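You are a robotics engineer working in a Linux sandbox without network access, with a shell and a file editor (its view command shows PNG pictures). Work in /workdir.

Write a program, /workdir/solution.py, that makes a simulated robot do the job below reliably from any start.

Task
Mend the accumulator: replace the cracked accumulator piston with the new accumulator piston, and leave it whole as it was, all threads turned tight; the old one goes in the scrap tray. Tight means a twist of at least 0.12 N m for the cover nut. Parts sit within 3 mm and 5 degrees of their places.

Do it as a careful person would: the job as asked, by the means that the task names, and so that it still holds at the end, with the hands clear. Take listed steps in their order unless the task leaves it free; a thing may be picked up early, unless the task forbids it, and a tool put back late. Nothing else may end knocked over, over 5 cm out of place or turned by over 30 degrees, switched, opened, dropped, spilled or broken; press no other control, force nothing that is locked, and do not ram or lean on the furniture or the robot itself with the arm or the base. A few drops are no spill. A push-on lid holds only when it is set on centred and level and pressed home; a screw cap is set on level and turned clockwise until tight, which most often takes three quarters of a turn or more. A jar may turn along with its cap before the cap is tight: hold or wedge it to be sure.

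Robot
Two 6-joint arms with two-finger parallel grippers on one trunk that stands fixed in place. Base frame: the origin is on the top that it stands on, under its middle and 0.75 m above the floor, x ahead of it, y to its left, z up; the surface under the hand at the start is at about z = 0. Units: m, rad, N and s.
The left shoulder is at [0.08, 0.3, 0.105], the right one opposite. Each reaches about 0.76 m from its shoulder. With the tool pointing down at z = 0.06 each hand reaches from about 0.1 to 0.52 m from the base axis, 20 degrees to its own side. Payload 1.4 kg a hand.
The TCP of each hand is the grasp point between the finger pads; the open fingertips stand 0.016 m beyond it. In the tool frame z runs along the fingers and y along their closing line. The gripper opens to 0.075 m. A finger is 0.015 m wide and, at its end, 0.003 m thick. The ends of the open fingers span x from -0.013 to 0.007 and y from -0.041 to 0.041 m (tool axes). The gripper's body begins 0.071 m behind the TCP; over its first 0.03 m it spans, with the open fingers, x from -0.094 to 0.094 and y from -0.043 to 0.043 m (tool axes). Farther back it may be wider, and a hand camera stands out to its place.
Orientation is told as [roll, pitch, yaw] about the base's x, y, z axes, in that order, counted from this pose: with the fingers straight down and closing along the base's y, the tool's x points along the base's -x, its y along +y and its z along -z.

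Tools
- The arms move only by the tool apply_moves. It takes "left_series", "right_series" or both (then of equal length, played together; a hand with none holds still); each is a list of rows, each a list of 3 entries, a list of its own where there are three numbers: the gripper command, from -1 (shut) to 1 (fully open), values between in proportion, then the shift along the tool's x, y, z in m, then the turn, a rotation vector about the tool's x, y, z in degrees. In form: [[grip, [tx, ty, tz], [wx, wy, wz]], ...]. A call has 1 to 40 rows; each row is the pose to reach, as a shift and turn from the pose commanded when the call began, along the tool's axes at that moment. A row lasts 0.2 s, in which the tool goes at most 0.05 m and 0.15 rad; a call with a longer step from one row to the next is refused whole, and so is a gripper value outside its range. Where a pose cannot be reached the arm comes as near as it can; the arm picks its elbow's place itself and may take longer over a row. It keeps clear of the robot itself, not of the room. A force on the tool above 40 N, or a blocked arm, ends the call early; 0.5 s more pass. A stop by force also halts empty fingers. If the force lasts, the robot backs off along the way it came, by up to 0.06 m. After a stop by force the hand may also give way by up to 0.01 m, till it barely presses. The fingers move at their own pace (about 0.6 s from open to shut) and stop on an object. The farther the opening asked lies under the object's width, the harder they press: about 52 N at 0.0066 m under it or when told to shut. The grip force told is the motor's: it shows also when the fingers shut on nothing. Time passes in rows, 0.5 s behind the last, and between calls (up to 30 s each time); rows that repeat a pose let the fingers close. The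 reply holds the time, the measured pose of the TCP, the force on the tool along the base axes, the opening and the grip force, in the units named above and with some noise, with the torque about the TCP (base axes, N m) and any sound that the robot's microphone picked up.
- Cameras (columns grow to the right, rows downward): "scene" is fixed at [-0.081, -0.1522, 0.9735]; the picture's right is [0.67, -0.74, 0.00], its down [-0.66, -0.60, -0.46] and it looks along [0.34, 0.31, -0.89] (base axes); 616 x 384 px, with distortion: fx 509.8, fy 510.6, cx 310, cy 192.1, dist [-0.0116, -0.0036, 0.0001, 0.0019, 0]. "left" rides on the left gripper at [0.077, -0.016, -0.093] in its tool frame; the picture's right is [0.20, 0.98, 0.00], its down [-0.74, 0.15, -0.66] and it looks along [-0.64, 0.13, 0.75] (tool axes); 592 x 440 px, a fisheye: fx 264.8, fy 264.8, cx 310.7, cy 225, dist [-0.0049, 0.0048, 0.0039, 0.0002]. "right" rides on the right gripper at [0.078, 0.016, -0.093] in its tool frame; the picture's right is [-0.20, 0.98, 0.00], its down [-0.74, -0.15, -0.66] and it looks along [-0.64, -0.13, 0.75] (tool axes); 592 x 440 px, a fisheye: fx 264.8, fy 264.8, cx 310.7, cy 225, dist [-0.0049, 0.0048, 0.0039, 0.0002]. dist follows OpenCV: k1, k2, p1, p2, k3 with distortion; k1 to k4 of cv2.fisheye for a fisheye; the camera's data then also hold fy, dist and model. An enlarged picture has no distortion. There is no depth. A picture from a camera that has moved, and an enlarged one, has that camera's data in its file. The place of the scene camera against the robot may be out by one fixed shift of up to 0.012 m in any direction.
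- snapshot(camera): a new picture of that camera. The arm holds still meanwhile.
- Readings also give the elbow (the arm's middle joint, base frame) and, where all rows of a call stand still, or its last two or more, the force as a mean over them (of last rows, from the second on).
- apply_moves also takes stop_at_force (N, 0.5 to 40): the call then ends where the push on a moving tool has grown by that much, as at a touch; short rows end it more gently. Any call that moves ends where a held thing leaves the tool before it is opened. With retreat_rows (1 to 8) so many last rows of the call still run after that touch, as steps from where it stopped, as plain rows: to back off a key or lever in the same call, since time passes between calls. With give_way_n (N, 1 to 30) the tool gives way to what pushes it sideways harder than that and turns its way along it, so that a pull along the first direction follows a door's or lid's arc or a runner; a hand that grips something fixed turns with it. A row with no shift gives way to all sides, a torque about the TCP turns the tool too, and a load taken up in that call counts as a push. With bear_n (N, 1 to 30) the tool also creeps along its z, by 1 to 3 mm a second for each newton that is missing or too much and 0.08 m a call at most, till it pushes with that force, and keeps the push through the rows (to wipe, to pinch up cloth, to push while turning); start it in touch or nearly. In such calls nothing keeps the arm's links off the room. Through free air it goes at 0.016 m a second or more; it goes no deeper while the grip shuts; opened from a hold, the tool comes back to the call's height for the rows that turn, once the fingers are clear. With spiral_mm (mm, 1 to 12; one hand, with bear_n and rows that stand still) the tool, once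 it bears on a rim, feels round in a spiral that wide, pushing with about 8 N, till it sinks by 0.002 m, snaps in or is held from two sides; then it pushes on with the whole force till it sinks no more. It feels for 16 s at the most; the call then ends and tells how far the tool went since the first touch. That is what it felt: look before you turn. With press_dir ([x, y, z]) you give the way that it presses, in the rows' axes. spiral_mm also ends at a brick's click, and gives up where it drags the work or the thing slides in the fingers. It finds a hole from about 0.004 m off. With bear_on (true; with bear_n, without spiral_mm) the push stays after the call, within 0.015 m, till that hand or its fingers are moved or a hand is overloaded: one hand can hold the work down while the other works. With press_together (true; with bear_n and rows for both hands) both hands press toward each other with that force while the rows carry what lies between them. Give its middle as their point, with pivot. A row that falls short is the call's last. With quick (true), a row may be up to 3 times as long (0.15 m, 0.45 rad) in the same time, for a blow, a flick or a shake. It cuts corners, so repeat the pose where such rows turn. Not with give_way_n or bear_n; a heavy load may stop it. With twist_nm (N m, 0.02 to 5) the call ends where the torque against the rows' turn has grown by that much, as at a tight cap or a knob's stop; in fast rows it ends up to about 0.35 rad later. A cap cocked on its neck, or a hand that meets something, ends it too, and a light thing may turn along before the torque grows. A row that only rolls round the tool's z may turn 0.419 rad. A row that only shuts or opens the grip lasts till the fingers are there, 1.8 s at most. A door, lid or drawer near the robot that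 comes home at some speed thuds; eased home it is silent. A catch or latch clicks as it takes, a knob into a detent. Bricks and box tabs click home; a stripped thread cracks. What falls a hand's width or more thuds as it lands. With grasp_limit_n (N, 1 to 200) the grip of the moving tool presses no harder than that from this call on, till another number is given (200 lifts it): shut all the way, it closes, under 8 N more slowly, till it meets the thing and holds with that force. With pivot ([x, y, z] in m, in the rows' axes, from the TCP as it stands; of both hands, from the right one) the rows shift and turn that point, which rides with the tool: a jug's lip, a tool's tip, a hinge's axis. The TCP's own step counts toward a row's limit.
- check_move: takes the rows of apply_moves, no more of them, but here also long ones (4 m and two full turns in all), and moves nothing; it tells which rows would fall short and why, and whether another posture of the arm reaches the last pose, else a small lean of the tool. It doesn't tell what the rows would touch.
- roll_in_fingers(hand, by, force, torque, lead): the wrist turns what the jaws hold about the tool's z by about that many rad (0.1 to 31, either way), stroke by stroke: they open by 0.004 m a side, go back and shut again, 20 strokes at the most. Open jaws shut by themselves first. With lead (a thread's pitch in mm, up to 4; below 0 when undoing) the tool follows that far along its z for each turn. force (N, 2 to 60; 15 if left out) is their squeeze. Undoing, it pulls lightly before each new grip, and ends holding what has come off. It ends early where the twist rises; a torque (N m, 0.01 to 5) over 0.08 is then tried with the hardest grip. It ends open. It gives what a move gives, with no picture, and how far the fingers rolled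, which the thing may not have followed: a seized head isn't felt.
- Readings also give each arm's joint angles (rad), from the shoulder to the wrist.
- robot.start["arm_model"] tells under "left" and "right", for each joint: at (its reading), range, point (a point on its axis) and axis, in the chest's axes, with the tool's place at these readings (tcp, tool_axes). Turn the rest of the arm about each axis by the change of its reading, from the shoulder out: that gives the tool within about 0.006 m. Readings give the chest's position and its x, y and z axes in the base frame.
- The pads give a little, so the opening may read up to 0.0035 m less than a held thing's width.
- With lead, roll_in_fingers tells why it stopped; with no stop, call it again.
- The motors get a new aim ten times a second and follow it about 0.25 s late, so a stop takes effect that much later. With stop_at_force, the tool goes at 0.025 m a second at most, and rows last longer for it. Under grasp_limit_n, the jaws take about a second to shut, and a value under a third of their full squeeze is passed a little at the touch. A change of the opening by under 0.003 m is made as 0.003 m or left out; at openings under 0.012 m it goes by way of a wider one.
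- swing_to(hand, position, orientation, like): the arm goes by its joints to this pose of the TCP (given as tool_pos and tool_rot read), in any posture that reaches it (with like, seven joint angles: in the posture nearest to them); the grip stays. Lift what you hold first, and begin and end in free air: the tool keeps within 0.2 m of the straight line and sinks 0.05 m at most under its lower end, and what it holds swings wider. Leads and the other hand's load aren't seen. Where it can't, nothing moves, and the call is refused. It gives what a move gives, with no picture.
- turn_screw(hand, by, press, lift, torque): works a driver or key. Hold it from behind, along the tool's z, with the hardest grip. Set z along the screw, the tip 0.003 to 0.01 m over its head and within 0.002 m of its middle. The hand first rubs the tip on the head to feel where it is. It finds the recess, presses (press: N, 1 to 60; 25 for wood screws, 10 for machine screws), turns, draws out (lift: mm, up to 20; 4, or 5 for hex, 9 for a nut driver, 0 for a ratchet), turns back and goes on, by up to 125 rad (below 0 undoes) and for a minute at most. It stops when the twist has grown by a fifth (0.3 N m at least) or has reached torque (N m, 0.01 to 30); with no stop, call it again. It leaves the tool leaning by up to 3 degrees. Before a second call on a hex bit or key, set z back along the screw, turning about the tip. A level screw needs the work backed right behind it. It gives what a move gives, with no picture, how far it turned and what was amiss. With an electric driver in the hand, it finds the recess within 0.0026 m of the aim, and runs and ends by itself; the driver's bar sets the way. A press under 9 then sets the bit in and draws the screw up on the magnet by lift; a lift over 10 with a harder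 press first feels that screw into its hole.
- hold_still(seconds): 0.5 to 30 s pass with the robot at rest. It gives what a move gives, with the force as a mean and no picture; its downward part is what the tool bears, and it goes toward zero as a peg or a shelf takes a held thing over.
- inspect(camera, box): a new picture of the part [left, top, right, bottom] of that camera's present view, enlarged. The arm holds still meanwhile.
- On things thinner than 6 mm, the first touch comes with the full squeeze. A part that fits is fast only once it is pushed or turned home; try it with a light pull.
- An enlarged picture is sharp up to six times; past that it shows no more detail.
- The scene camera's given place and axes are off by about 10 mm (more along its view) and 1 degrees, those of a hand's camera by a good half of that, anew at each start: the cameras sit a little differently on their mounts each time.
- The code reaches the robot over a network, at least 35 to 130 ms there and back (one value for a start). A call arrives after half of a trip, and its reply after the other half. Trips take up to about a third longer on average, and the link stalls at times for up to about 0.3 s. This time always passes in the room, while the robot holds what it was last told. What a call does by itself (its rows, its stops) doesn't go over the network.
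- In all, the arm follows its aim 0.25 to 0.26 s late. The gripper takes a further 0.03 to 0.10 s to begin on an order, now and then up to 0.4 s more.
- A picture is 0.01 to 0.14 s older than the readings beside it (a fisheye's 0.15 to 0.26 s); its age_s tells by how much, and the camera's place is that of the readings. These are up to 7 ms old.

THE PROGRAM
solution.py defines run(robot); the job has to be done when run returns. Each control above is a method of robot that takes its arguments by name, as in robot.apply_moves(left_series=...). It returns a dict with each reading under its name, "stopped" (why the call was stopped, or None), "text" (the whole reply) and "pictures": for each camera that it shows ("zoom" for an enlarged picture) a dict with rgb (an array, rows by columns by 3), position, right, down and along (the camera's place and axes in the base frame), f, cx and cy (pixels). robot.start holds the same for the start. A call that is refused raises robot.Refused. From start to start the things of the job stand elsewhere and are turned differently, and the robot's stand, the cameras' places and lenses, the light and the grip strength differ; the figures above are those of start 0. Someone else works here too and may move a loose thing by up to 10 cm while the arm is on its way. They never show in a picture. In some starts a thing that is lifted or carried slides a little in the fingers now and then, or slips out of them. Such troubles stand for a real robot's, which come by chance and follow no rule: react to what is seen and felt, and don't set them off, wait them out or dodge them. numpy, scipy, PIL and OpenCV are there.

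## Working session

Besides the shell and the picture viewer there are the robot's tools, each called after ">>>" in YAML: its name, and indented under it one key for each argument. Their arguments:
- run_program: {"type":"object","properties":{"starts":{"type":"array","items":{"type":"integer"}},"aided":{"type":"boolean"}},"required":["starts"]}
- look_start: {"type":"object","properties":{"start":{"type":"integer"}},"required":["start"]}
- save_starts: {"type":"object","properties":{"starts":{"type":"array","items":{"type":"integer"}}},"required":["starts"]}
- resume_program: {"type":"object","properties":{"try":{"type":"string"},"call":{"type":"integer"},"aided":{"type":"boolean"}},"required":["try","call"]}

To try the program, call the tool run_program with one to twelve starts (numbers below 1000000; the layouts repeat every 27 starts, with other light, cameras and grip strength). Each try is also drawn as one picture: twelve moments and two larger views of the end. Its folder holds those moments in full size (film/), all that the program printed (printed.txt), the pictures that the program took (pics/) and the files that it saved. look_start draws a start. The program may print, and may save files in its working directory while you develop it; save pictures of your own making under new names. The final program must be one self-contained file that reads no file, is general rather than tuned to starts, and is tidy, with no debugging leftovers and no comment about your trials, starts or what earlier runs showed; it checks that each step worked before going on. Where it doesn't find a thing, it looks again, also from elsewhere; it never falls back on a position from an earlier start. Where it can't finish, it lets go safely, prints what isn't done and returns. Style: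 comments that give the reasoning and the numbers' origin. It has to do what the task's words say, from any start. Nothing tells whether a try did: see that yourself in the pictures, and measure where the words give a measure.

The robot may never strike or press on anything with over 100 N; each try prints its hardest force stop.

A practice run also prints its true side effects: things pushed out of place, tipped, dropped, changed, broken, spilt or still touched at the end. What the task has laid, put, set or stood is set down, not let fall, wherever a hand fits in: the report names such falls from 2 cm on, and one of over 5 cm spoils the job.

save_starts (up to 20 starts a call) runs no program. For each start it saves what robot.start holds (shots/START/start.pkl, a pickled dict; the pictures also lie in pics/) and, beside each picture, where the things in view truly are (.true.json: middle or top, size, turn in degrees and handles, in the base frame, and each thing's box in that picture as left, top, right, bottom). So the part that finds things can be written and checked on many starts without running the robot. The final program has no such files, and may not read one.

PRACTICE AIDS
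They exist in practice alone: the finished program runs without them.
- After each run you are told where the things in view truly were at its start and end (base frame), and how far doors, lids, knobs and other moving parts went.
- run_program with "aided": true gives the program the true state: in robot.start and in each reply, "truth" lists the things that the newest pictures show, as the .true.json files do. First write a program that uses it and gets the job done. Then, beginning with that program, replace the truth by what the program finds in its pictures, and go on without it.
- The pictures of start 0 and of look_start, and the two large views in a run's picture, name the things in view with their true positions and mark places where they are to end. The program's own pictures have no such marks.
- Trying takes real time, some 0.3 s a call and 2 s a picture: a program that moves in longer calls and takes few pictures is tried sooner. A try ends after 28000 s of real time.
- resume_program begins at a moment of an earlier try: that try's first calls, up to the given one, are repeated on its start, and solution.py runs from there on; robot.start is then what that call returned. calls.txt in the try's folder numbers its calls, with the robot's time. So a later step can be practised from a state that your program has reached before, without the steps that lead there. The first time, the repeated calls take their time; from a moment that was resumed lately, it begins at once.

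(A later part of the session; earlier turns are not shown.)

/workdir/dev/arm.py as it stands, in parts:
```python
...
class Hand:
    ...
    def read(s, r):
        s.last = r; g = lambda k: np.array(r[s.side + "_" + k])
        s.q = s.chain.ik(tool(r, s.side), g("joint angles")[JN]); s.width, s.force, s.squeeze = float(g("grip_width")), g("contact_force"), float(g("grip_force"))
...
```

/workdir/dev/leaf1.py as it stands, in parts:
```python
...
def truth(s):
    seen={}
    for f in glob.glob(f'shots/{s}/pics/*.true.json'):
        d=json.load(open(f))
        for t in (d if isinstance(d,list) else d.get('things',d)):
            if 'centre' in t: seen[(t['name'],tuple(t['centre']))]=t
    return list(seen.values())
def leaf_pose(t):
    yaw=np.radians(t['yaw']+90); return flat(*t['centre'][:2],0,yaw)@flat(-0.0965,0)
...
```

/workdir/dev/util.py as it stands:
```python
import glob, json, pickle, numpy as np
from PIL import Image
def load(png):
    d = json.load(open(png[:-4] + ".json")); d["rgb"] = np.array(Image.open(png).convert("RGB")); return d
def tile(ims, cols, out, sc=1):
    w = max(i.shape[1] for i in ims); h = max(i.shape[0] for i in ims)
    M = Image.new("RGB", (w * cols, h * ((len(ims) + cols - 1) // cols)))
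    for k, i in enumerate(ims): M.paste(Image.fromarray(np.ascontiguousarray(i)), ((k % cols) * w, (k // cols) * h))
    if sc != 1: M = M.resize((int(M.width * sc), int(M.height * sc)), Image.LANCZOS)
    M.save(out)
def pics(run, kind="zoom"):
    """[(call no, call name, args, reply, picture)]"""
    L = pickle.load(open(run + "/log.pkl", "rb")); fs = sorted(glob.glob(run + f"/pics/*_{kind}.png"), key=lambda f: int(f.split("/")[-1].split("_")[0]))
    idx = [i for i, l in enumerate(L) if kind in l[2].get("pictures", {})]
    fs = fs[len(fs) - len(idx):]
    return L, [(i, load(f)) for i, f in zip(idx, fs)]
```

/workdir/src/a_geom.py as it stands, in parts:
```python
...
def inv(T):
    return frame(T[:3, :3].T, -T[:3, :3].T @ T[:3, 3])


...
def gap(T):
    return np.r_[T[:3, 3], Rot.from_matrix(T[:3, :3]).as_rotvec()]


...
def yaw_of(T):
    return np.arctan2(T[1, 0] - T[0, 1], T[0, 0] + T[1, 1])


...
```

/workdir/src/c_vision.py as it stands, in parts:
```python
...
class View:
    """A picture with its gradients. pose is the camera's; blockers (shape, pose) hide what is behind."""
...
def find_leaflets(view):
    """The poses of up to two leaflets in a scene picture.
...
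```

```bash
cd /workdir; cat src/f_job.py
```

```text
# ---------------------------------------------------------------- the job

PITCH = 0.00125         # of the studs' thread
FREE = 0.067            # a nut's foot leaves the thread at this height, and still sits on the stud's plain tip
TWIST = 0.25            # N m: twice what is asked, since the reading is good to only about 0.1 N m
WRIST = 6.2             # N m per rad that the wrist's roll lags its aim (measured against a tight nut)


class Lost(Exception):
    """A part is not where it should be, so that its step begins anew; the text says what was noticed."""


class Job(Bench):
    """The steps of the repair, all with one arm."""

    # ---- getting about

    def go(self, *goals, **options):
        """A move through free air that has to arrive, load and all."""
        arrived = self.hand.move(*goals, **options)
        self.check_load()
        if not arrived:
            raise Stuck("the arm was stopped on its way: " + (self.hand.reply["stopped"] or "out of reach"))

    def check_load(self):
        if self.load and self.hand.width < self.load.width[0] - 0.002:
            self.load.pose = flat(*self.hand.pose[:2, 3], 0, yaw_of(self.hand.pose @ self.held))
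            self.load = None
            raise Lost("slipped from the fingers")

    def height(self):
        """The TCP's height for travel."""
        return TRAVEL + (max(self.held[2, 3], TIP) if self.load else TIP)

    def route(self, goal):
        """Up, over and down; nearer than 0.2 m to its foot the arm has no room to roll the hand."""
        chain, z = self.hand.chain, self.height()
        a, b = chain.polar(self.hand.pose), chain.polar(goal)
        top = [np.r_[u[:2], max(z, u[2]), u[3:]] for u in (a, b)]
        wide = [np.r_[u[0], 0.2, u[2:]] for u in top if u[1] < 0.2]
        return [chain.cartesian(u) for u in top[:1] + wide + top[1:]] + [goal]

    def travel(self, goal):
        way = self.route(goal)
        if self.hand.adrift:
            self.go(way[0], pace=0.015)
            self.hand.settle()
        self.go(*way, exact=True)

    def reach(self, goal, tolerance):
        """After an exact move: makes up for what the readings say is missing. Height matters less."""
        for _ in range(3):
            if np.linalg.norm((goal - self.hand.pose)[:3, 3] * [1, 1, 0.6]) > tolerance:
                self.go(goal, pace=0.012, exact=True)

    def retract(self, hand, bearing=0.5):
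        """Draws an arm in, 0.2 m from its foot and 0.2 m up, and turns it away from the middle."""
        u = hand.chain.polar(hand.pose)
        z, away = max(0.2, u[2]), bearing * np.sign(hand.chain.base[1])
        hand.move(*(hand.chain.cartesian(np.r_[b, r, z, 0, 0, roll])
                    for b, r, roll in ((u[0], u[1], u[5]), (u[0], 0.2, 0), (away, 0.2, 0))))

    def vantage(self, p, z=0.135):
        """A pose over p, or as near as the arm goes with its fingers down; the camera looks ahead."""
        chain = self.hand.chain
        return chain.cartesian(np.r_[chain.bearing(p), np.clip(chain.span(p), 0.21, 0.44), max(z, self.height()), 0, 0, 0])

    def fan(self, spans, first):
        """Points across the bench in front of the arm, those near first ahead."""
        chain = self.hand.chain
        points = [chain.cartesian(np.r_[b * np.sign(chain.base[1]), r, 0, 0, 0, 0])[:3, 3]
                  for r in spans for b in np.arange(-1.3, 1.1, 0.16 / r)]
        return sorted((p for p in points if p[0] < 0.42), key=lambda p: np.linalg.norm(p[:2] - first[:2]))

    # ---- finding things

    def survey(self):
        """Finds the accumulator, picks the arm for it, and plans where each part is laid down."""
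        hands = [Hand(self.robot, side) for side in ("left", "right")]
        for bearing in (0.5, 1.0, 0.0, None):
            if self.overview():
                break
            if bearing is None:
                raise Stuck("the accumulator is not to be seen")
            for hand in hands:
                self.retract(hand, bearing)
        # The left arm has the free side of the bench, so it takes the job unless it is clearly farther.
        self.hand, idle = sorted(hands, key=lambda h: h.chain.span(self.base[:3, 3]) - 0.02 * (h.side == "left"))
        self.retract(idle)
        hand, centre = self.hand, self.base[:3, 3]
        for p in [hand.pose[:3, 3]] + self.fan([0.26], centre):
            self.travel(self.vantage(p, 0.15))
            if hand.calibrate():
                break
        else:
            raise Stuck("the hand's camera does not make out the fingers")
        hand.grip(self.cover.opening)
        for roll in (0, 0.6, -0.6):
            self.travel(self.vantage(centre, 0.15) @ flat(0, 0, 0, roll))
            if self.anchor():
                break
        else:
            raise Stuck("the accumulator cannot be made out")
        self.travel(self.vantage(self.base[:3, 3], 0.125))
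        self.sight()
        for p in self.fan([0.29], centre):
            if hand.can(*self.route(self.vantage(p, 0.15))):
                self.travel(self.vantage(p, 0.15))
                self.chart(hand.look(p, 0.15))
                if self.plan(self.nuts + [self.cover, self.spring]) > 0.025:
                    break
        if not self.places:
            raise Stuck("there is no room to lay the parts down")

    def find(self, thing):
        """Looks for a thing where it last was, then 12 cm round that, then all over the bench."""
        last = self.base[:3, 3] if thing.pose is None else thing.pose[:3, 3]
        points = self.fan([0.23, 0.38], last)
        for k, p in enumerate(points if thing.pose is None else [last] + points):
            goal = self.vantage(p)
            if self.hand.can(*self.route(goal)):
                self.travel(goal)
                view = self.hand.look(np.r_[p[:2], 0], 0.12 + 0.5 * thing.shape.radius)
                if self.spot(view, thing, p, (0.02, 0.12) if p is last else (0.12,)):
                    return
        raise Stuck(f"the {thing.name} is not to be found")

    # ---- taking things

    def stances(self, p, opening, thing, least=0.0, flats=None):
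        """Poses for the hand at p that leave it room and are in reach, the most natural first.

        Far out the fingers have to lean. They lean about their closing line, so that they still
        lie flat against an upright part.
        """
        bearing, options = self.hand.chain.bearing(p), []
        for lean in (0, 0.12, 0.24, 0.36, 0.48, 0.6):
            for roll in np.arange(-3, 4) * np.pi / 6:
                yaw = bearing + roll + (0 if flats is None else wrap(flats - bearing - roll, np.pi / 3))
                T = stance(p, yaw, lean)
                room = self.clearance(T, opening, thing)
                if lean >= least and room > 0.002 and self.hand.holds(raised(T, 0.012)):
                    options.append((abs(yaw - bearing) + 5 * lean + 200 * max(0.012 - room, 0), yaw, lean))
        for _, yaw, lean in sorted(options):
            if self.hand.can(*self.route(stance(p, yaw, lean))):
                return yaw, lean
        raise Stuck(f"the hand cannot get at the {thing.name}")

    def shut(self, thing):
        """Closes on a part; False, with the fingers open again, if the width is not the part's."""
        hand = self.hand
        hand.grip(thing.width[0])       # shut all the way at once, a finger would strike a fixed part with 40 N
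        hand.grip(0)
        say("   shut", thing.name, hand.width, hand.reply[hand.side + "_grip_force"])  #D
        if not thing.width[0] <= hand.width <= thing.width[1]:
            hand.grip(thing.opening)
            return False
        # The pads centre the part, and a turn that leaves it looking the same is of no account.
        self.load, self.gripped = thing, inv(hand.pose) @ thing.pose
        self.gripped[1, 3] = 0
        self.held = self.gripped
        return True

    def lift(self):
        """Draws the load straight up, slowly while it may still be in its guide."""
        start = self.hand.pose
        self.hand.move(raised(start, 0.03), pace=0.006, swing=0.1)
        self.load.fitted = False
        self.check_load()
        if self.hand.pose[2, 3] < start[2, 3] + 0.02:
            raise Stuck(f"the {self.load.name} does not come away")

    def take_out(self, thing, least=0.0):
        """Takes a part from its seat in the accumulator."""
        hand, thing.pose = self.hand, self.base @ thing.seat
        p = thing.pose[:3, 3] + (0, 0, thing.grip)
        hand.grip(thing.opening)
        bearing = hand.chain.bearing(p)
        for roll in (0, 0.5, -0.5, 1, -1):
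            goal = stance(p, bearing + roll, least)
            if hand.can(*self.route(goal)):
                break
        self.travel(raised(goal, 0.03))
        self.reach(raised(goal, 0.03), 0.003)
        if self.at_seat(self.sight(), thing):
            self.reach(raised(goal, 0.003), 0.001)
            self.sight()
            self.reach(goal, 0.0008)
            if self.shut(thing):
                return self.lift()
        raise Stuck(f"the {thing.name} is not where it belongs")

    def pick_up(self, thing, least=0.0):
        """Takes a part from the table. It may be moved as the hand comes, so each look must agree with the last."""
        hand = self.hand
        for _ in range(5):
            opening = thing.opening + 0.008
            hand.grip(opening)
            self.find(thing)
            up = np.array([0, 0, thing.grip])
            yaw, lean = self.stances(thing.pose[:3, 3] + up, opening, thing, least,
                                     yaw_of(thing.pose) if thing in self.nuts else None)
            self.travel(stance(thing.pose[:3, 3] + up + (0, 0, 0.035), yaw, lean))
            for rise, allowed in ((0.035, 0.015), (0.008, 0.005)):
                before = thing.pose
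                self.reach(stance(before[:3, 3] + up + (0, 0, rise), yaw, lean), 0.002)
                view = hand.look(put(before, thing.shape.middle), thing.shape.radius + 0.035)
                if not self.spot(view, thing, before[:3, 3], (allowed,)) or apart(before, thing.pose) > allowed:
                    break
                if thing in self.nuts:
                    yaw += wrap(yaw_of(thing.pose) - yaw, thing.period)
            else:
                self.reach(stance(thing.pose[:3, 3] + up, yaw, lean), 0.0008)
                if self.shut(thing):
                    return self.lift()
        raise Stuck(f"the {thing.name} cannot be picked up")

    # ---- putting things down

    def carrying(self, place, yaw):
        """The pose in which the hand faces yaw and has its load upright at a place."""
        level = flat(*place[:3, 3]) @ inv(self.held)
        return flat(*place[:3, 3], yaw - heading(level)) @ inv(self.held)

    def hold_over(self, place):
        """The most natural pose that holds the load at a place, with room for the hand."""
        bearing, options = self.hand.chain.bearing(place[:3, 3]), []
        for roll in np.arange(-3, 4) * np.pi / 6:
            T = self.carrying(place, bearing + roll)
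            room = self.clearance(T, self.load.opening, self.tray)
            options.append((abs(roll) + 200 * max(0.012 - room, 0) + 2 * (not self.hand.holds(T)), roll, T))
        for _, _, T in sorted(options):
            if self.hand.can(*self.route(T)):
                return T
        raise Stuck(f"there is no way to bring the {self.load.name} to its place")

    def press(self, goal, beyond=0.005):
        """Lowers the load to just beyond goal, and tells how far above that aim it came to rest.

        The arm gives about 2 N per mm, so this is a light touch that needs no force reading.
        """
        aim = raised(goal, -beyond)
        self.hand.move(aim, pace=0.004, swing=0.1)
        self.check_load()
        return self.hand.pose[2, 3] - aim[2, 3]

    def let_go(self):
        """Eases the push, opens, and rises clear of the part."""
        hand, thing = self.hand, self.load
        hand.move(hand.pose)
        thing.pose, self.load = hand.pose @ self.held, None
        hand.grip(thing.opening)
        self.go(raised(hand.pose, 0.03), pace=0.01)
        return thing

    def set_down(self, place):
        """Stands the load on the table or in the tray, feeling for the surface; True if it is seen there."""
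        goal = self.hold_over(place)
        self.travel(raised(goal, 0.03))
        self.measure(self.hand.look(put(self.hand.pose @ self.held, self.load.shape.middle), self.load.shape.radius + 0.03))
        goal = self.carrying(place, heading(goal))
        self.reach(raised(goal, 0.014), 0.0015)
        for depth in np.arange(-0.001, 0.025, 0.005):
            short = self.press(goal, depth)
            say("   set down", depth, "short %.1f" % (short * 1000), self.hand.reply[self.hand.side + "_contact_force"])  #D
            if short > 0.003:
                break
        self.let_go()

    def lay(self, thing):
        """Lays a part on its planned place, or on another if something has been put there since."""
        for _ in range(3):
            place = self.places[thing]
            self.travel(self.vantage(place[:3, 3]))
            self.chart(self.hand.look(place[:3, 3], 0.13))
            under = np.linalg.norm(self.cells - place[:3, 3], axis=1) < thing.shape.radius + 0.012
            say("   place bare %.2f" % self.bare[under].mean())  #D
            if self.bare[under].mean() > 0.93:
                break
            if not self.plan([t for t in self.places if t.fitted or t is thing]):
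                raise Stuck(f"there is no room for the {thing.name}")
        self.set_down(self.places[thing])
        self.spot(self.hand.look(thing.pose[:3, 3], thing.shape.radius + 0.04), thing, thing.pose[:3, 3], (0.01,))

    def scrap(self, thing):
        """Stands a part in the middle of the tray."""
        for _ in range(4):
            self.find(self.tray)
            before = self.tray.pose
            self.travel(raised(self.hold_over(raised(before, TRAY_FLOOR)), 0.06))
            view = self.hand.look(before[:3, 3], 0.1)
            if self.spot(view, self.tray, before[:3, 3], (0.02,)) and apart(before, self.tray.pose) < 0.012:
                break
        else:
            raise Stuck("the scrap tray does not stay put")
        self.set_down(raised(self.tray.pose, TRAY_FLOOR))
        view = self.hand.look(thing.pose[:3, 3], 0.1)
        if not (self.spot(view, thing, thing.pose[:3, 3], (0.01,), False)
                and self.spot(view, self.tray, thing.pose[:3, 3], (0.02,)) and apart(thing.pose, self.tray.pose) < 0.03):
            raise Lost("is not seen in the tray")

    def insert(self, thing, mouth, yaw=None):
        """Brings the load over its seat by sight, and lowers it past the mouth (a height) till it sits.

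        Depth along the line of sight is the least sure, so after a miss it tries to both sides of that first.
        """
        hand, seat = self.hand, self.base @ thing.seat
        rest = FREE if thing in self.nuts else seat[2, 3]
        if yaw is None:
            yaw = heading(self.hold_over(raised(seat, mouth + 0.005 - seat[2, 3])))

        def goal(z, shift=(0, 0)):
            place = flat(*seat[:2, 3], z, yaw) @ flat(*shift)
            if thing is not self.cover:
                return self.carrying(place, yaw)
            options = [flat(*place[:3, 3], yaw_of(seat) + k * THIRD) @ inv(self.held) for k in range(3)]
            return min(options, key=lambda T: abs(wrap(heading(T) - yaw)))

        self.travel(goal(TRAVEL))
        self.sight()
        for shift in np.array([(0, 0), (0, 0), (1, 0), (-1, 0), (0, 1), (0, -1), (2, 0), (-2, 0)]) * 0.0012:
            for _ in range(3):
                self.reach(goal(mouth + 0.004, shift), 0.0005)
                self.sight()
                off = (hand.pose - goal(mouth + 0.004, shift))[:3, 3]
                say("   off", (off * 1000).round(1))  #D
                if np.linalg.norm(off[:2]) < 0.0006:
                    break
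            self.press(goal(mouth, shift))
            foot = (hand.pose @ self.held)[2, 3]
            say("   entered to %.1f" % ((mouth - foot) * 1000), hand.reply[hand.side + "_contact_force"])  #D
            if foot < mouth - 0.0025:
                self.press(goal(rest), 0.003)
                self.sight()
                foot = (hand.pose @ self.held)[2, 3]
                say("   above its seat %.1f" % ((foot - rest) * 1000), hand.reply[hand.side + "_contact_force"])  #D
                if foot < rest + 0.0025:
                    return
            hand.move(raised(hand.pose, mouth + 0.008 - foot), pace=0.006, swing=0.1)
        raise Stuck(f"the {thing.name} does not go into its place")

    def fit_part(self, thing, mouth):
        self.insert(thing, mouth)
        self.let_go()
        thing.pose = self.base @ thing.seat
        thing.fitted = self.at_seat(self.sight(), thing)
        if not thing.fitted:
            raise Lost("does not sit in its place")

    # ---- the nuts

    def window(self, nut, flats):
        """The two ends (yaws) of the longest stroke that the arm has at a stud, best with the pads on flats."""
        p = put(self.base, nut.seat[:3, 3]) + (0, 0, nut.grip)
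        bearing = self.hand.chain.bearing(p)
        # The wrist rolls 2.06 rad either way. Strokes are whole sixths of a turn, which keeps the flats in line.
        strokes = [(low, span) for span in (np.pi, THIRD, np.pi / 3) for low in np.arange(-1.9, 1.9 - span, 0.1)]
        for low, span in sorted(strokes, key=lambda s: 4 * abs(wrap(bearing + s[0] - flats, np.pi / 3))
                                + 0.5 * abs(s[0] + s[1] / 2) - 3 * s[1]):
            if self.hand.can(*self.route(stance(p, bearing + low)), stance(p, bearing + low + span)):
                say("   window", np.degrees([low, span, wrap(bearing + low - flats, np.pi / 3)]).round())  #D
                return bearing + low, bearing + low + span
        raise Stuck("the hand has no room to turn a nut")

    def come_down_on(self, nut, yaw):
        """From just over a nut: sees how high it stands, and shuts on it."""
        hand = self.hand
        for _ in range(3):
            if self.at_seat(self.sight(), nut, FREE - DECK):
                p = np.r_[put(self.base, nut.seat[:3, 3])[:2], nut.pose[2, 3] + nut.grip]
                self.reach(stance(p + (0, 0, 0.013), yaw), 0.002)
                hand.move(stance(p, yaw), pace=0.008)
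                say("   down", ((hand.pose[:3, 3] - p) * 1000).round(1))  #D
                if hand.pose[2, 3] < p[2] + 0.003 and self.shut(nut):
                    return p
            self.go(stance(put(self.base, nut.seat[:3, 3]) + (0, 0, nut.grip + 0.025), yaw), pace=0.01, exact=True)
        raise Stuck("a nut is not on its stud as it should be")

    def roll_back(self, nut, p, start, end):
        """Opens, and goes back for the next stroke high enough for the fingers to pass the cover's boss."""
        self.load = None
        self.hand.grip(nut.opening)
        if self.hand.adrift:
            self.travel(stance(p + (0, 0, 0.013), start))
        else:
            self.go(stance(p + (0, 0, 0.013), end), stance(p + (0, 0, 0.013), start), swing=0.33, exact=True)

    def unscrew(self, nut):
        """Undoes a nut stroke by stroke, and ends holding it above its stud."""
        hand = self.hand
        hand.grip(nut.opening)
        low, high = self.window(nut, yaw_of(nut.pose))
        self.travel(stance(nut.pose[:3, 3] + (0, 0, nut.grip + 0.025), low))
        rise = PITCH * (high - low) / (2 * np.pi)
        for _ in range(int(1.5 * (FREE - DECK) / rise)):
            p = self.come_down_on(nut, low)
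            hand.move(stance(p + (0, 0, rise), high), swing=0.3)
            if nut.pose[2, 3] + rise > FREE - 0.002:
                # A pull of 6 mm is some 10 N: a nut still on the thread lets the readings rise by 1 mm.
                start = hand.pose
                hand.move(raised(start, 0.006))
                say("   pull %.1f" % ((hand.pose - start)[2, 3] * 1000))  #D
                if hand.pose[2, 3] > start[2, 3] + 0.003:
                    return self.lift()
                hand.move(start)
            self.roll_back(nut, p, low, high)
        raise Stuck("a nut does not come off")

    def tight(self):
        """After a stop on torque: whether the nut stands a steady twist well over the 0.12 N m asked."""
        hand = self.hand
        for _ in range(4):
            # The wrist's own friction makes up as much as 0.12 N m of the reading.
            twist = hand.reply[hand.side + "_moment"][2]
            say("   twist", twist)  #D
            if twist > 0.32:
                hand.twist(-twist / WRIST)
                return True
            hand.twist(np.clip((0.4 - twist) / WRIST, 0.02, 0.09))
        return False

    def screw_on(self, nut):
        """Sets the nut in the fingers on its stud and turns it down tight."""
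        hand = self.hand
        low, high = self.window(nut, hand.chain.bearing(put(self.base, nut.seat[:3, 3])) + np.pi / 2)
        self.insert(nut, STUD_TOP, high)
        nut.fitted, nut.pose = True, hand.pose @ self.held
        drop = PITCH * (high - low) / (2 * np.pi)
        p = np.r_[put(self.base, nut.seat[:3, 3])[:2], hand.pose[2, 3] - 0.001]
        for _ in range(int(1.6 * (FREE - DECK) / drop)):
            # A fast stroke would run 0.35 rad past the stop, so the last ones are slow.
            close = nut.pose[2, 3] - drop < DECK + 0.0013
            ended = not hand.move(stance(p - (0, 0, drop), low), swing=0.13 if close else 0.3, twist_nm=TWIST)
            done = ended and nut.pose[2, 3] - drop < DECK + 0.002 and self.tight()
            self.roll_back(nut, p, high, low)
            if done:
                self.at_seat(self.sight(), nut, FREE - DECK)
                return
            p = self.come_down_on(nut, high)
        raise Stuck("a nut does not turn tight")

    # ---- the whole

    def lean_for(self, p):
        """The least lean with which the arm stands a piston at p."""
        yaw, p = self.hand.chain.bearing(p), np.r_[p[:2], self.old.grip + 0.025]
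        return next((lean for lean in (0, 0.12, 0.24, 0.36) if self.hand.holds(stance(p, yaw, lean))), 0.48)

    def shift(self, thing, put_away, least=0.0):
        """Takes a part from wherever it is and puts it away; begins anew if it slips from the fingers."""
        for _ in range(4):
            try:
                stage("take " + thing.name, self)  #D
                if not thing.fitted:
                    self.pick_up(thing, least)
                elif thing in self.nuts:
                    self.unscrew(thing)
                else:
                    self.take_out(thing, least)
                stage("put " + thing.name, self)  #D
                return put_away(thing)
            except Lost as what:
                print(f"The {thing.name} {what}; looking for it.")
                stage("slipped " + thing.name, self)  #D
                self.hand.grip(thing.opening)
                self.travel(self.vantage(self.base[:3, 3], 0.125))
                thing.fitted = False
                view = self.sight()
                thing.fitted = self.at_seat(view, thing, (FREE - DECK) * (thing in self.nuts))
        raise Stuck(f"the {thing.name} keeps getting lost")

    def steps(self):
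        """The job's steps, each with its name."""
        yield "finding the accumulator", self.survey
        for nut in self.nuts:
            yield "undoing a cover nut", lambda nut=nut: self.shift(nut, self.lay)
        yield "taking off the cover", lambda: self.shift(self.cover, self.lay)
        yield "taking out the spring", lambda: self.shift(self.spring, self.lay)
        yield "scrapping the cracked piston", lambda: self.shift(
            self.old, self.scrap, 0 if self.tray.pose is None else self.lean_for(self.tray.pose[:3, 3]))
        yield "fitting the new piston", lambda: self.shift(self.new, lambda t: self.fit_part(t, SEAT))
        yield "fitting the spring", lambda: self.shift(self.spring, lambda t: self.fit_part(t, PISTON_Z + 0.044))
        yield "fitting the cover", lambda: self.shift(self.cover, lambda t: self.fit_part(t, STUD_TOP))
        for nut in self.nuts:
            yield "tightening a cover nut", lambda nut=nut: self.shift(nut, self.screw_on)


def run(robot):
    job = Job(robot)
    steps = list(job.steps())
    for k, (name, action) in enumerate(steps):
        try:
            action()
        except (Stuck, robot.Refused) as trouble:
            print(f"Stopped while {name}: {trouble}. Not done:", "; ".join(name for name, _ in steps[k:]))
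            break
    else:
        print("The accumulator is mended and the cracked piston is in the scrap tray.")
    if job.hand:
        job.retract(job.hand)
    stage("end", job)  #D
```

```bash
cd /workdir; cat dev/dbg2.py; cat dev/lib.py; cat dev/leaf1.py; ls runs | tail -50; ls dev
```

```text
# ---- development aids
import pickle, traceback, time as _time
np.set_printoptions(precision=4, suppress=True, linewidth=160)
LOG, TRACE, CALL0 = [], open("trace.txt", "w"), 0
def mm(T): return " ".join("%.1f" % x for x in np.r_[T[:3, 3] * 1000, np.degrees(gap(T)[3:])])
def say(*a): print(len(LOG) - 1 + CALL0, *a, file=TRACE, flush=True)
def note(tag, rating, T):
    say("     ", tag, "%.2f/%.2f" % (rating, SHOWN), mm(T)); LOG[-1][2].setdefault("notes", []).append((tag, rating, T))
def freeze(job):
    robot = job.robot; job.robot = None; h = job.hand
    if h: h.robot = None; keep = h.reply; h.reply = {k: v for k, v in keep.items() if k != "pictures"}
    def enc(o):
        if isinstance(o, Shape): return ("#shape", [k for k in ("NUT", "COVER", "SPRING", "PISTON", "TRAY") if globals()[k] is o][0])
        if callable(o): return ("#shape", o.__name__)
        if isinstance(o, Thing): return ("#thing", job.things.index(o))
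        if isinstance(o, (Hand, Chain)): return ("#obj", type(o).__name__, enc(o.__dict__))
        if isinstance(o, dict): return ("#dict", [(enc(k), np.zeros(v.shape[:2] + (0,)) if isinstance(k, str) and k == "rgb" else enc(v)) for k, v in o.items()])
        if isinstance(o, list): return [enc(x) for x in o]
        return o
    out = pickle.dumps((enc({k: v for k, v in job.__dict__.items() if k != "cells"}), [enc(t.__dict__) for t in job.things]))
    job.robot = robot
    if h: h.robot = robot; h.reply = keep
    return out
def thaw(robot, data):
    job = Job(robot); state, things = pickle.loads(data); T = list(job.things)
    def dec(o):
        if isinstance(o, tuple) and o and isinstance(o[0], str) and o[0][0] == "#":
            if o[0] == "#shape": return globals()[o[1]]
            if o[0] == "#thing": return T[o[1]]
            if o[0] == "#dict": return {dec(k): dec(v) for k, v in o[1]}
            x = globals()[o[1]].__new__(globals()[o[1]]); x.__dict__.update(dec(o[2])); return x
        if isinstance(o, list): return [dec(x) for x in o]
        return o
    for t, d in zip(T, things):
        d = dec(d); t.__dict__.update({k: v for k, v in d.items() if k not in ("grip", "opening", "width", "tint", "shape")})
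    job.__dict__.update(dec(state)); job.robot = robot
    if job.hand: job.hand.robot = robot
    return job
STATES = {}
def stage(tag, job):
    t = next((l[2]["time"] for l in LOG[::-1] if "time" in l[2]), 0)
    say("==", tag, "t", t); STATES[len(LOG) - 1 + CALL0] = (tag, freeze(job)); pickle.dump(STATES, open("states.pkl", "wb"))
class Rec:
    def __init__(s, r):
        s._r = r; s.start = r.start; s.Refused = r.Refused; LOG.append(("start", {}, s._strip(r.start))); s.last = {}
    def _strip(s, d):
        return {k: ({c: {a: b for a, b in p.items() if a != "rgb"} for c, p in v.items()} if k == "pictures" else v) for k, v in d.items()}
    def __getattr__(s, n):
        def f(**kw):
            try:
                r = getattr(s._r, n)(**kw)
            except s.Refused as e:
                LOG.append((n, kw, {"refused": str(e)})); say("   !! refused", n, e); raise
            LOG.append((n, kw, s._strip(r)))
            for l in r["text"].split("\n"):
                if n != "check_move" and any(k in l for k in ("out of reach", "stopped", "sound", "heard")) or (n == "swing_to" and ":" not in l[:22]): say("   !!", l[:170])
            ts = [t for t in r.get("truth") or [] if "centre" in t and any(k in t["name"] for k in ("accumulator", "nut", "narrow", "tray"))]
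            new = {(t["name"], tuple(t["centre"]), t["yaw"], t["tilt"]) for t in ts}
            if n == "inspect":
                for k in sorted(new - set(s.last)): say("         true", k[0], (np.array(k[1]) * 1000).round().astype(int).tolist(), k[2], k[3]); s.last[k] = 1
            return r
        return f
_look = Hand.look
def _look2(self, at, radius):
    v = _look(self, at, radius); LOG[-1][2].update(view=v.pose, hand=self.pose, width=self.width); return v
Hand.look = _look2
_fingers = make_fingers
def make_fingers(w):
    s = _fingers(w); s.w = w; return s
def shape_name(s): return getattr(s, "w", None) if hasattr(s, "w") else [k for k in ("NUT", "COVER", "SPRING", "PISTON", "TRAY", "STEM", "OPEN_BODY", "CLOSED_BODY") if globals()[k] is s][0]
_search = search
def search(view, shape, poses, shifts, pitch, sigma, tint=None, alone=True, tries=3):
    T, r = _search(view, shape, poses, shifts, pitch, sigma, tint, alone, tries)
    pts = put(T, view.outline(shape, T)[0]); global SHOWN; SHOWN = view.shows(pts).mean() if len(pts) else 0
    LOG[-1][2].setdefault("searches", []).append(dict(pose=view.pose, blockers=[(shape_name(s), B) for s, B in view.blockers], shape=shape_name(shape), poses=poses, shifts=shifts.astype(np.float32) if len(shifts) < 40000 else None, pitch=pitch, sigma=sigma, tint=tint and tint.__name__, alone=alone, tries=tries, T=T, rating=r, shown=SHOWN))
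    return T, r
_run = run
def run(robot):
    try:
        main(Rec(robot))
    except Exception:
        print(traceback.format_exc()[-900:]); say(traceback.format_exc())
    finally:
        pickle.dump(LOG, open("log.pkl", "wb")); TRACE.close()
def main(robot): _run(robot)
import sys, glob; sys.path.insert(0,'/workdir/dev')
from util import *
for f in sorted(glob.glob('/workdir/src/[a-d]_*.py')): exec(open(f).read())
np.set_printoptions(precision=4, suppress=True, linewidth=170)
def mm(T): return (T[:3, 3] * 1000).round(1).tolist() + np.degrees(gap(T)[3:]).round(1).tolist()
def draw(view, items, scale=1.5, crop=None):
    im = cv2.resize(view.rgb, None, fx=scale, fy=scale, interpolation=cv2.INTER_CUBIC)
    for shape, T, col in items:
        P, D = shape.edges(put(inv(T), view.pose[:3, 3]))
        for u in view.pixel(put(T, P)):
            if np.abs(u).max() < 5000: cv2.circle(im, tuple((((u + .5) * scale - .5) * 16).astype(int).tolist()), 14, col, -1, cv2.LINE_AA, 4)
    if crop is not None:
        u, r = (np.array(crop[0]) * scale).astype(int), int(crop[1] * scale); im = np.pad(im, ((r, r), (r, r), (0, 0)))[u[1]:u[1] + 2 * r, u[0]:u[0] + 2 * r]
    return im
def last_reading(L, i, side='left'):
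    while side + '_tool_pos' not in L[i][2]: i -= 1
    return L[i][2]
def chain_of(start, side='left'): return Chain(pickle.load(open(f'/workdir/shots/{start}/start.pkl','rb')), side)
def pose_at(ch, L, i, offset, side='left'):
    r = last_reading(L, i, side); return ch.tool(ch.joints(read_tool(r, side), np.array(r[side + '_joint angles'])[JOINTS]) + offset), r[side + '_grip_width']
exec(open('/workdir/dev/lib.py').read())
def truth(s):
    seen={}
    for f in glob.glob(f'shots/{s}/pics/*.true.json'):
        d=json.load(open(f))
        for t in (d if isinstance(d,list) else d.get('things',d)):
            if 'centre' in t: seen[(t['name'],tuple(t['centre']))]=t
    return list(seen.values())
def leaf_pose(t):
    yaw=np.radians(t['yaw']+90); return flat(*t['centre'][:2],0,yaw)@flat(-0.0965,0)
if __name__=='__main__':
    ims=[]
    for s in (7,13,8,19):
        st=pickle.load(open(f'shots/{s}/start.pkl','rb')); p=st['pictures']['scene']; pass
        v=View(p); items=[]
        for t in truth(s):
            if t['name']=='leaflet':
                sh=Shape()
                for d in (0.134,):
                    c=np.array([(0,-.21,0),(0,.21,0),(d,.21,.265),(d,-.21,.265)])
                    for a,b in zip(c,np.roll(c,1,0)): sh.line(a,b,90)
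                sh.loop(box(0,0.193,-.21,.21),0,0.008)
                items.append((sh,leaf_pose(t),(0,255,0)))
        for side in ('left','right'):
            T=read_tool(st,side); sh=Shape(); sh.points=hand_points(0.075); sh.tangents=sh.points*0+1; items.append((sh,T,(255,0,255)))
        ims.append(draw(v,items,1.3))
    tile(ims,2,'v/a.png',1)
019_start0
019_start1
019_start10
019_start13
019_start16
019_start18
019_start19
019_start2
019_start3
019_start5
019_start8
019_start9
020_start14
020_start19
021_start0
021_start14
021_start19
021_start5
022_start0
022_start10
022_start14
022_start22
022_start5
022_start9
023_start5
024_start5
025_start1
025_start11
025_start12
025_start13
025_start15
025_start18
025_start2
025_start3
025_start4
025_start6
025_start7
025_start8
026_start0
026_start1
026_start10
026_start11
026_start2
026_start3
026_start4
026_start5
026_start6
026_start7
026_start8
026_start9
arm.py
base.py
bundle.py
c1.py
c2.py
c3.py
c4.py
c5.py
c6.py
dbg.py
dbg2.py
e1.py
e10.py
e11.py
e12.py
e13.py
e14.py
e15.py
e16.py
e17.py
e2.py
e3.py
e4.py
e5.py
e6.py
e7.py
e8.py
e9.py
ed.py
f0.py
f1.py
f2.py
he.py
id1.py
id2.py
k3.py
kin2.py
leaf1.py
leaf2.py
leaf3.py
leaf4.py
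lib.py
m1.py
m1b.py
m2.py
m3.py
m4.py
m5.py
m6.py
m7.py
proto.py
s1.py
s2.py
shapes.py
show.py
top.py
util.py
vis.py
x_scene.py
```

View /workdir/start0/pics/000_scene.png

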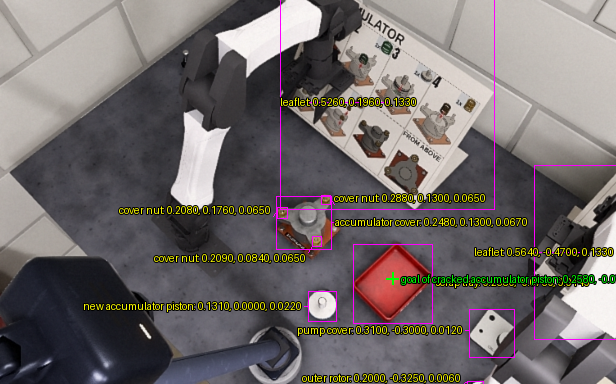

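```bash
cd /workdir; cat dev/leaf3.py | head -60; cat dev/util.py; cat dev/x_scene.py; ls runs/026_start0 runs/026_start0/pics
```

```text
exec(open('/workdir/dev/leaf1.py').read().split("if __name__")[0])
import time
SLOPE=0.577
def find_leaflets(view):
    colours = view.colours()
    paper, table = (np.pad(mask, 1, constant_values=0.5) for mask in (above(colours[0], 1.8, 0.3), bare(*colours)))
    grid, found = lattice((0.5, 0.85, 0), 0.005).reshape(201, -1, 3), []
    for yaw in np.arange(-1.3, 1.3, 0.03):
        feet = put(flat(0.35, 0, 0, yaw), grid)

        def mean(mask, x, y, z, cells):
            return cv2.blur(sample(mask, view.pixel(feet + turn(0, 0, yaw) @ (x, y, z)) + 1), (cells, 1))

        ends = sum(mean(paper, 0.006, y, 0.01, 3) - mean(paper, 0, 1.1 * y, 0, 3) for y in (-0.2, 0.2)) / 2
        prints = 1 - mean(paper, 0.07 * SLOPE, 0, 0.07, 81)
        score = mean(paper, 0.006, 0, 0.01, 81) * mean(table, -0.008, 0, 0, 81) * above(prints, 0.15, 0.1) * (0.6 + 0.4 * ends)
        for _ in range(3):
            i, j = np.unravel_index(score.argmax(), score.shape)
            found.append((score[i, j], flat(*feet[i, j, :2], 0, yaw)))
            score[np.linalg.norm(feet - feet[i, j], axis=2) < 0.3] = 0
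    poses = []
    for score, T in sorted(found, key=lambda f: -f[0]):
        if score > 0.2 and all(apart(T, P) > 0.3 for s, P in poses):
            poses.append((score, T))
    return poses
cases=[(s,pics('runs/026_start%d'%s,'scene')[1][-1][1]) for s in range(12)]+[(s,pickle.load(open(f'shots/{s}/start.pkl','rb'))['pictures']['scene']) for s in range(12,27)]
for s,p in cases:
    t0=time.time(); v=View(p); T=[leaf_pose(t) for t in truth(s) if t['name']=='leaflet']
    out=[]
    for r,F in find_leaflets(v)[:4]:
        d=min((gap(inv(X)@F) for X in T),key=lambda g:np.linalg.norm(g[:2]))
        out.append('%.2f (%4.0f %4.0f %3.0f)'%(r,d[0]*1000,d[1]*1000,np.degrees(d[5])))
    print(s,*out,'%.1f'%(time.time()-t0),flush=True)
import glob, json, pickle, numpy as np
from PIL import Image
def load(png):
    d = json.load(open(png[:-4] + ".json")); d["rgb"] = np.array(Image.open(png).convert("RGB")); return d
def tile(ims, cols, out, sc=1):
    w = max(i.shape[1] for i in ims); h = max(i.shape[0] for i in ims)
    M = Image.new("RGB", (w * cols, h * ((len(ims) + cols - 1) // cols)))
    for k, i in enumerate(ims): M.paste(Image.fromarray(np.ascontiguousarray(i)), ((k % cols) * w, (k // cols) * h))
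    if sc != 1: M = M.resize((int(M.width * sc), int(M.height * sc)), Image.LANCZOS)
    M.save(out)
def pics(run, kind="zoom"):
    """[(call no, call name, args, reply, picture)]"""
    L = pickle.load(open(run + "/log.pkl", "rb")); fs = sorted(glob.glob(run + f"/pics/*_{kind}.png"), key=lambda f: int(f.split("/")[-1].split("_")[0]))
    idx = [i for i, l in enumerate(L) if kind in l[2].get("pictures", {})]
    fs = fs[len(fs) - len(idx):]
    return L, [(i, load(f)) for i, f in zip(idx, fs)]
def main(robot):
    job = Job(robot)
    for side in ("left", "right"):
        job.retract(Hand(robot, side))
    robot.snapshot(camera="scene")
runs/026_start0:
calls.txt
film
film.png
log.pkl
pics
printed.txt
solution.py
trace.txt

runs/026_start0/pics:
000_left.json
000_left.png
000_right.json
000_right.png
000_scene.json
000_scene.png
004_scene.json
004_scene.png
```

```bash
cd /workdir; cat > dev/leaf5.py <<'EOF'
exec(open('/workdir/dev/leaf1.py').read().split("if __name__")[0])
import time
SC=[]
def say(*a): SC.append(a[0].split()[-1])
cases=[(s,pics('runs/026_start%d'%s,'scene')[1][-1][1]) for s in range(12)]+[(s,pickle.load(open(f'shots/{s}/start.pkl','rb'))['pictures']['scene']) for s in range(0,27)]
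for s,p in cases:
    t0=time.time(); v=View(p); T=[leaf_pose(t) for t in truth(s) if t['name']=='leaflet']
    out=[]; SC.clear()
    for F in find_leaflets(v):
        d=min((gap(inv(X)@F) for X in T),key=lambda g:np.linalg.norm(g[:2]))
        out.append('(%4.0f %4.0f %3.0f)'%(d[0]*1000,d[1]*1000,np.degrees(d[5])))
    print(s,SC,*out,'%.1f'%(time.time()-t0),[np.r_[X[:2,3],np.degrees(yaw_of(X))].round(2).tolist() for X in T],flush=True)
EOF
python3 dev/leaf5.py
```

```text
0 ['0.94', '0.54'] ( -17   -2  -0) 4.4 [[0.43, 0.2, -2.0], [0.47, -0.47, 0.0]]
1 ['0.96', '0.87'] (  -2   -1   1) (  11    1   3) 6.5 [[0.47, -0.47, 0.0], [0.46, 0.08, -3.0]]
2 ['0.93', '0.88'] (  12  -26   1) (   4  -22   1) 4.5 [[0.52, 0.03, 0.0], [0.52, -0.57, 0.0]]
3 ['1.00', '0.56'] ( -27  -15   2) 4.4 [[0.49, 0.12, 3.0], [0.52, -0.52, 0.0]]
4 ['0.96', '0.59'] (  -2    5   0) 4.4 [[0.5, 0.05, -1.0], [0.52, -0.52, 0.0]]
5 ['0.82', '0.61'] (   7   -4   1) ( 120  -26   3) 4.6 [[0.42, -0.42, 0.0], [0.36, 0.18, 0.0]]
6 ['1.00', '0.45'] (   3  -10   1) 4.4 [[0.45, 0.12, -5.0], [0.47, -0.52, 0.0]]
7 ['0.96', '0.71'] (  10   -3  -0) (   8  -17   1) 4.3 [[0.41, 0.23, -9.0], [0.52, -0.52, 0.0]]
8 ['1.00', '0.49'] (  12  -10   2) 4.3 [[0.33, 0.16, -9.0], [0.42, -0.57, 0.0]]
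9 ['0.92', '0.52'] ( -21   -1  -0) 4.3 [[0.36, -0.17, -45.0]]
10 ['0.97', '0.96'] (   8   -1   2) (  -0   13   1) 4.1 [[0.52, -0.05, 1.0], [0.52, -0.62, 0.0]]
11 ['1.00', '0.60'] (  12  -15  -0) 3.8 [[0.39, 0.09, 10.0], [0.47, -0.52, 0.0]]
0 ['0.70', '0.51'] ( -22   -2  -0) 3.6 [[0.43, 0.2, -2.0], [0.47, -0.47, 0.0]]
1 ['0.87', '0.47'] (  -2   -6   1) 4.0 [[0.47, -0.47, 0.0], [0.46, 0.08, -3.0]]
2 ['0.93', '0.42'] (  12  -26   1) 3.8 [[0.52, 0.03, 0.0], [0.52, -0.57, 0.0]]
3 ['0.97', '0.59'] ( -22  -10   2) 3.6 [[0.49, 0.12, 3.0], [0.52, -0.52, 0.0]]
4 ['0.93', '0.44'] (   1    9   2) 3.4 [[0.5, 0.05, -1.0], [0.52, -0.52, 0.0]]
5 ['0.61', '0.54'] (   2   -4   1) 3.9 [[0.42, -0.42, 0.0], [0.36, 0.18, 0.0]]
6 ['0.94', '0.40'] (   3  -10   1) 4.1 [[0.45, 0.12, -5.0], [0.47, -0.52, 0.0]]
7 ['0.74', '0.52'] ( 206 -239  82) 4.1 [[0.41, 0.23, -9.0], [0.52, -0.52, 0.0]]
8 ['0.77', '0.43'] (  11  -20  -0) 4.1 [[0.33, 0.16, -9.0], [0.42, -0.57, 0.0]]
9 ['0.86', '0.64'] ( -16   -6  -0) ( -19 -724   5) 4.3 [[0.36, -0.17, -45.0]]
10 ['0.66', '0.64'] (  10 -218   5) (-317    5  30) 4.4 [[0.52, -0.05, 1.0], [0.52, -0.62, 0.0]]
11 ['0.94', '0.45'] (  12  -15  -0) 4.3 [[0.39, 0.09, 10.0], [0.47, -0.52, 0.0]]
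12 ['0.99', '0.46'] (  -7  -11   0) 3.9 [[0.52, -0.57, 0.0], [0.51, -0.01, -1.0]]
13 ['0.74', '0.67'] (  18 -174   2) (-583  212  18) 3.6 [[0.47, 0.26, 4.0], [0.52, -0.42, 0.0]]
14 ['0.99', '0.50'] (  16   29  -0) 3.4 [[0.47, 0.03, -7.0], [0.52, -0.57, 0.0]]
15 ['1.00', '0.50'] (  -6    4  -1) 4.0 [[0.47, -0.52, 0.0], [0.45, -0.02, 0.0]]
16 ['0.54'] 2.1 [[0.47, 0.24, -1.0], [0.47, -0.42, 0.0]]
17 ['0.87', '0.48'] (   0    0   1) 4.3 [[0.52, -0.42, 0.0], [0.5, 0.11, 2.0]]
18 ['1.00', '0.44'] ( -16   14   0) 4.1 [[0.42, -0.42, 0.0], [0.42, 0.08, -1.0]]
19 ['1.00', '0.40'] (   5   -9   1) 4.4 [[0.43, 0.03, 5.0], [0.47, -0.62, 0.0]]
20 ['0.66', '0.59'] (  14   -7  -1) 4.2 [[0.52, 0.18, 0.0], [0.52, -0.42, 0.0]]
21 ['0.96', '0.53'] (  23   11   2) 4.2 [[0.52, -0.57, 0.0], [0.52, 0.0, -1.0]]
22 ['0.96', '0.41'] (  10   -5  -0) 3.8 [[0.52, -0.52, 0.0], [0.48, 0.03, -4.0]]
23 ['0.73', '0.43'] (   9    6   0) 3.8 [[0.43, 0.07, 8.0], [0.52, -0.52, 0.0]]
24 ['0.96', '0.44'] (  -2    5   2) 3.8 [[0.51, 0.06, -3.0], [0.52, -0.57, 0.0]]
25 ['0.79', '0.40'] (   5  -14  -3) 3.9 [[0.39, 0.19, -3.0], [0.42, -0.52, 0.0]]
26 ['0.85', '0.51'] (  -3   18   1) 3.7 [[0.46, 0.14, -2.0], [0.47, -0.52, 0.0]]
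```

```bash
cd /workdir; grep -n "held" runs/025_start1/trace.txt | head -60; for r in runs/025_*; do grep -h "spot cover nut" $r/trace.txt | awk '{print $6}' | cut -d/ -f1 | tr '\n' ' '; echo; done
```

```text
91:130       held cover nut 0.58/0.58 0.6 0.0 19.9 -0.0 -0.1 -119.8
169:241       held cover nut 0.55/0.58 -0.2 0.3 20.4 -0.3 -0.8 -119.7
248:353       held cover nut 0.56/0.58 0.7 0.2 19.4 -0.3 0.1 -119.2
263:379       held cover 0.67/0.79 -0.1 -0.1 26.3 0.1 0.1 -42.7
279:401       held spring 0.63/0.67 0.2 0.8 28.3 -0.9 0.2 -42.7
295:428       held cracked piston 0.66/0.73 1.3 0.1 42.3 -0.0 -0.0 -42.7
308:452       held new piston 0.67/0.72 0.5 0.1 45.0 0.1 0.4 -72.4
311:456       held new piston 0.68/0.72 0.7 0.1 44.7 0.2 0.4 -72.4
315:460       held new piston 0.70/0.72 0.6 0.1 45.0 0.1 0.5 -72.4
319:464       held new piston 0.69/0.72 0.6 0.1 44.9 0.2 0.4 -72.4
324:467       held new piston 0.25/0.22 -0.1 -0.1 46.3 0.3 0.8 -72.4
337:487       held spring 0.59/0.74 -0.8 0.4 28.7 -1.1 0.5 -42.8
340:491       held spring 0.61/0.74 -0.9 0.3 29.0 -1.5 0.5 -42.8
345:494       held spring 0.43/0.61 0.1 -0.1 31.8 -0.4 0.9 -42.8
358:514       held cover 0.73/0.79 0.4 0.3 26.7 -0.6 -0.1 -42.6
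361:516       held cover 0.75/0.79 0.5 0.3 26.7 -0.6 -0.1 -42.6
365:519       held cover 0.66/0.68 0.5 0.2 26.8 -0.6 0.1 -42.6
378:539       held cover nut 0.58/0.58 0.2 0.2 20.7 1.2 -1.2 -119.7
381:541       held cover nut 0.45/0.58 -0.4 0.3 21.8 1.0 -0.8 -118.7
385:545       held cover nut 0.44/0.58 -0.2 0.2 21.5 1.0 -0.8 -119.5
389:549       held cover nut 0.45/0.58 -0.3 0.2 21.7 0.9 -0.9 -118.7
394:555       held cover nut 0.43/0.58 -0.2 0.2 21.6 1.1 -0.9 -118.5
398:559       held cover nut 0.44/0.58 -0.1 0.3 21.5 1.0 -0.8 -118.7
403:563       held cover nut 0.44/0.58 -0.0 0.2 21.2 1.0 -0.8 -119.6
408:566       held cover nut 0.42/0.58 -0.5 0.1 22.0 1.0 -0.7 -119.8
486:677       held cover nut 0.60/0.81 -0.2 0.2 18.4 0.0 -1.0 -121.1
489:681       held cover nut 0.48/0.80 -0.1 0.1 18.3 -0.1 -0.8 -120.9
493:683       held cover nut 0.56/0.80 -0.2 0.1 18.4 0.0 -0.8 -120.7
497:685       held cover nut 0.57/0.80 -0.1 0.1 18.4 -0.0 -0.8 -120.7
502:688       held cover nut 0.57/0.74 -0.2 -0.0 18.7 -0.0 -1.0 -120.8
579:798       held cover nut 0.58/0.70 0.8 0.2 27.6 0.8 -0.8 -120.4
582:802       held cover nut 0.57/0.70 0.4 0.3 28.2 0.7 -0.7 -120.4
587:805       held cover nut 0.55/0.70 0.9 0.3 27.4 0.6 -0.8 -120.0
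0.91 0.88 0.90 0.93 0.95 0.91 0.90 0.92 0.87 0.90 0.92 0.91 
0.92 0.92 
0.87 0.90 0.89 
0.89 0.89 0.88 0.91 0.91 0.88 0.89 0.93 0.87 0.89 0.91 0.90 
0.90 0.90 0.89 0.92 0.96 0.93 0.91 0.91 0.92 0.87 0.91 0.88 
0.91 0.91 0.92 0.85 0.91 0.91 0.88 0.00 0.00 0.84 0.91 0.88 0.85 0.93 0.92 
0.89 0.90 0.91 0.88 0.91 0.88 0.88 0.92 0.87 0.88 0.94 0.92 
0.87 0.94 0.93 0.85 0.90 0.86 0.91 0.95 0.93 0.85 0.94 0.91 
0.94 0.88 0.90 0.92 0.96 0.93 0.88 0.90 0.00 0.00 0.86 0.92 0.90 0.88 0.92 0.88 
0.90 0.90 0.89 0.88 0.90 0.89 0.86 0.91 0.88 0.85 0.89 0.87 
0.93 0.88 0.94 0.92 0.95 0.93 0.87 0.91 0.88 0.91 0.96 0.92 
0.92 0.89 0.89 
```

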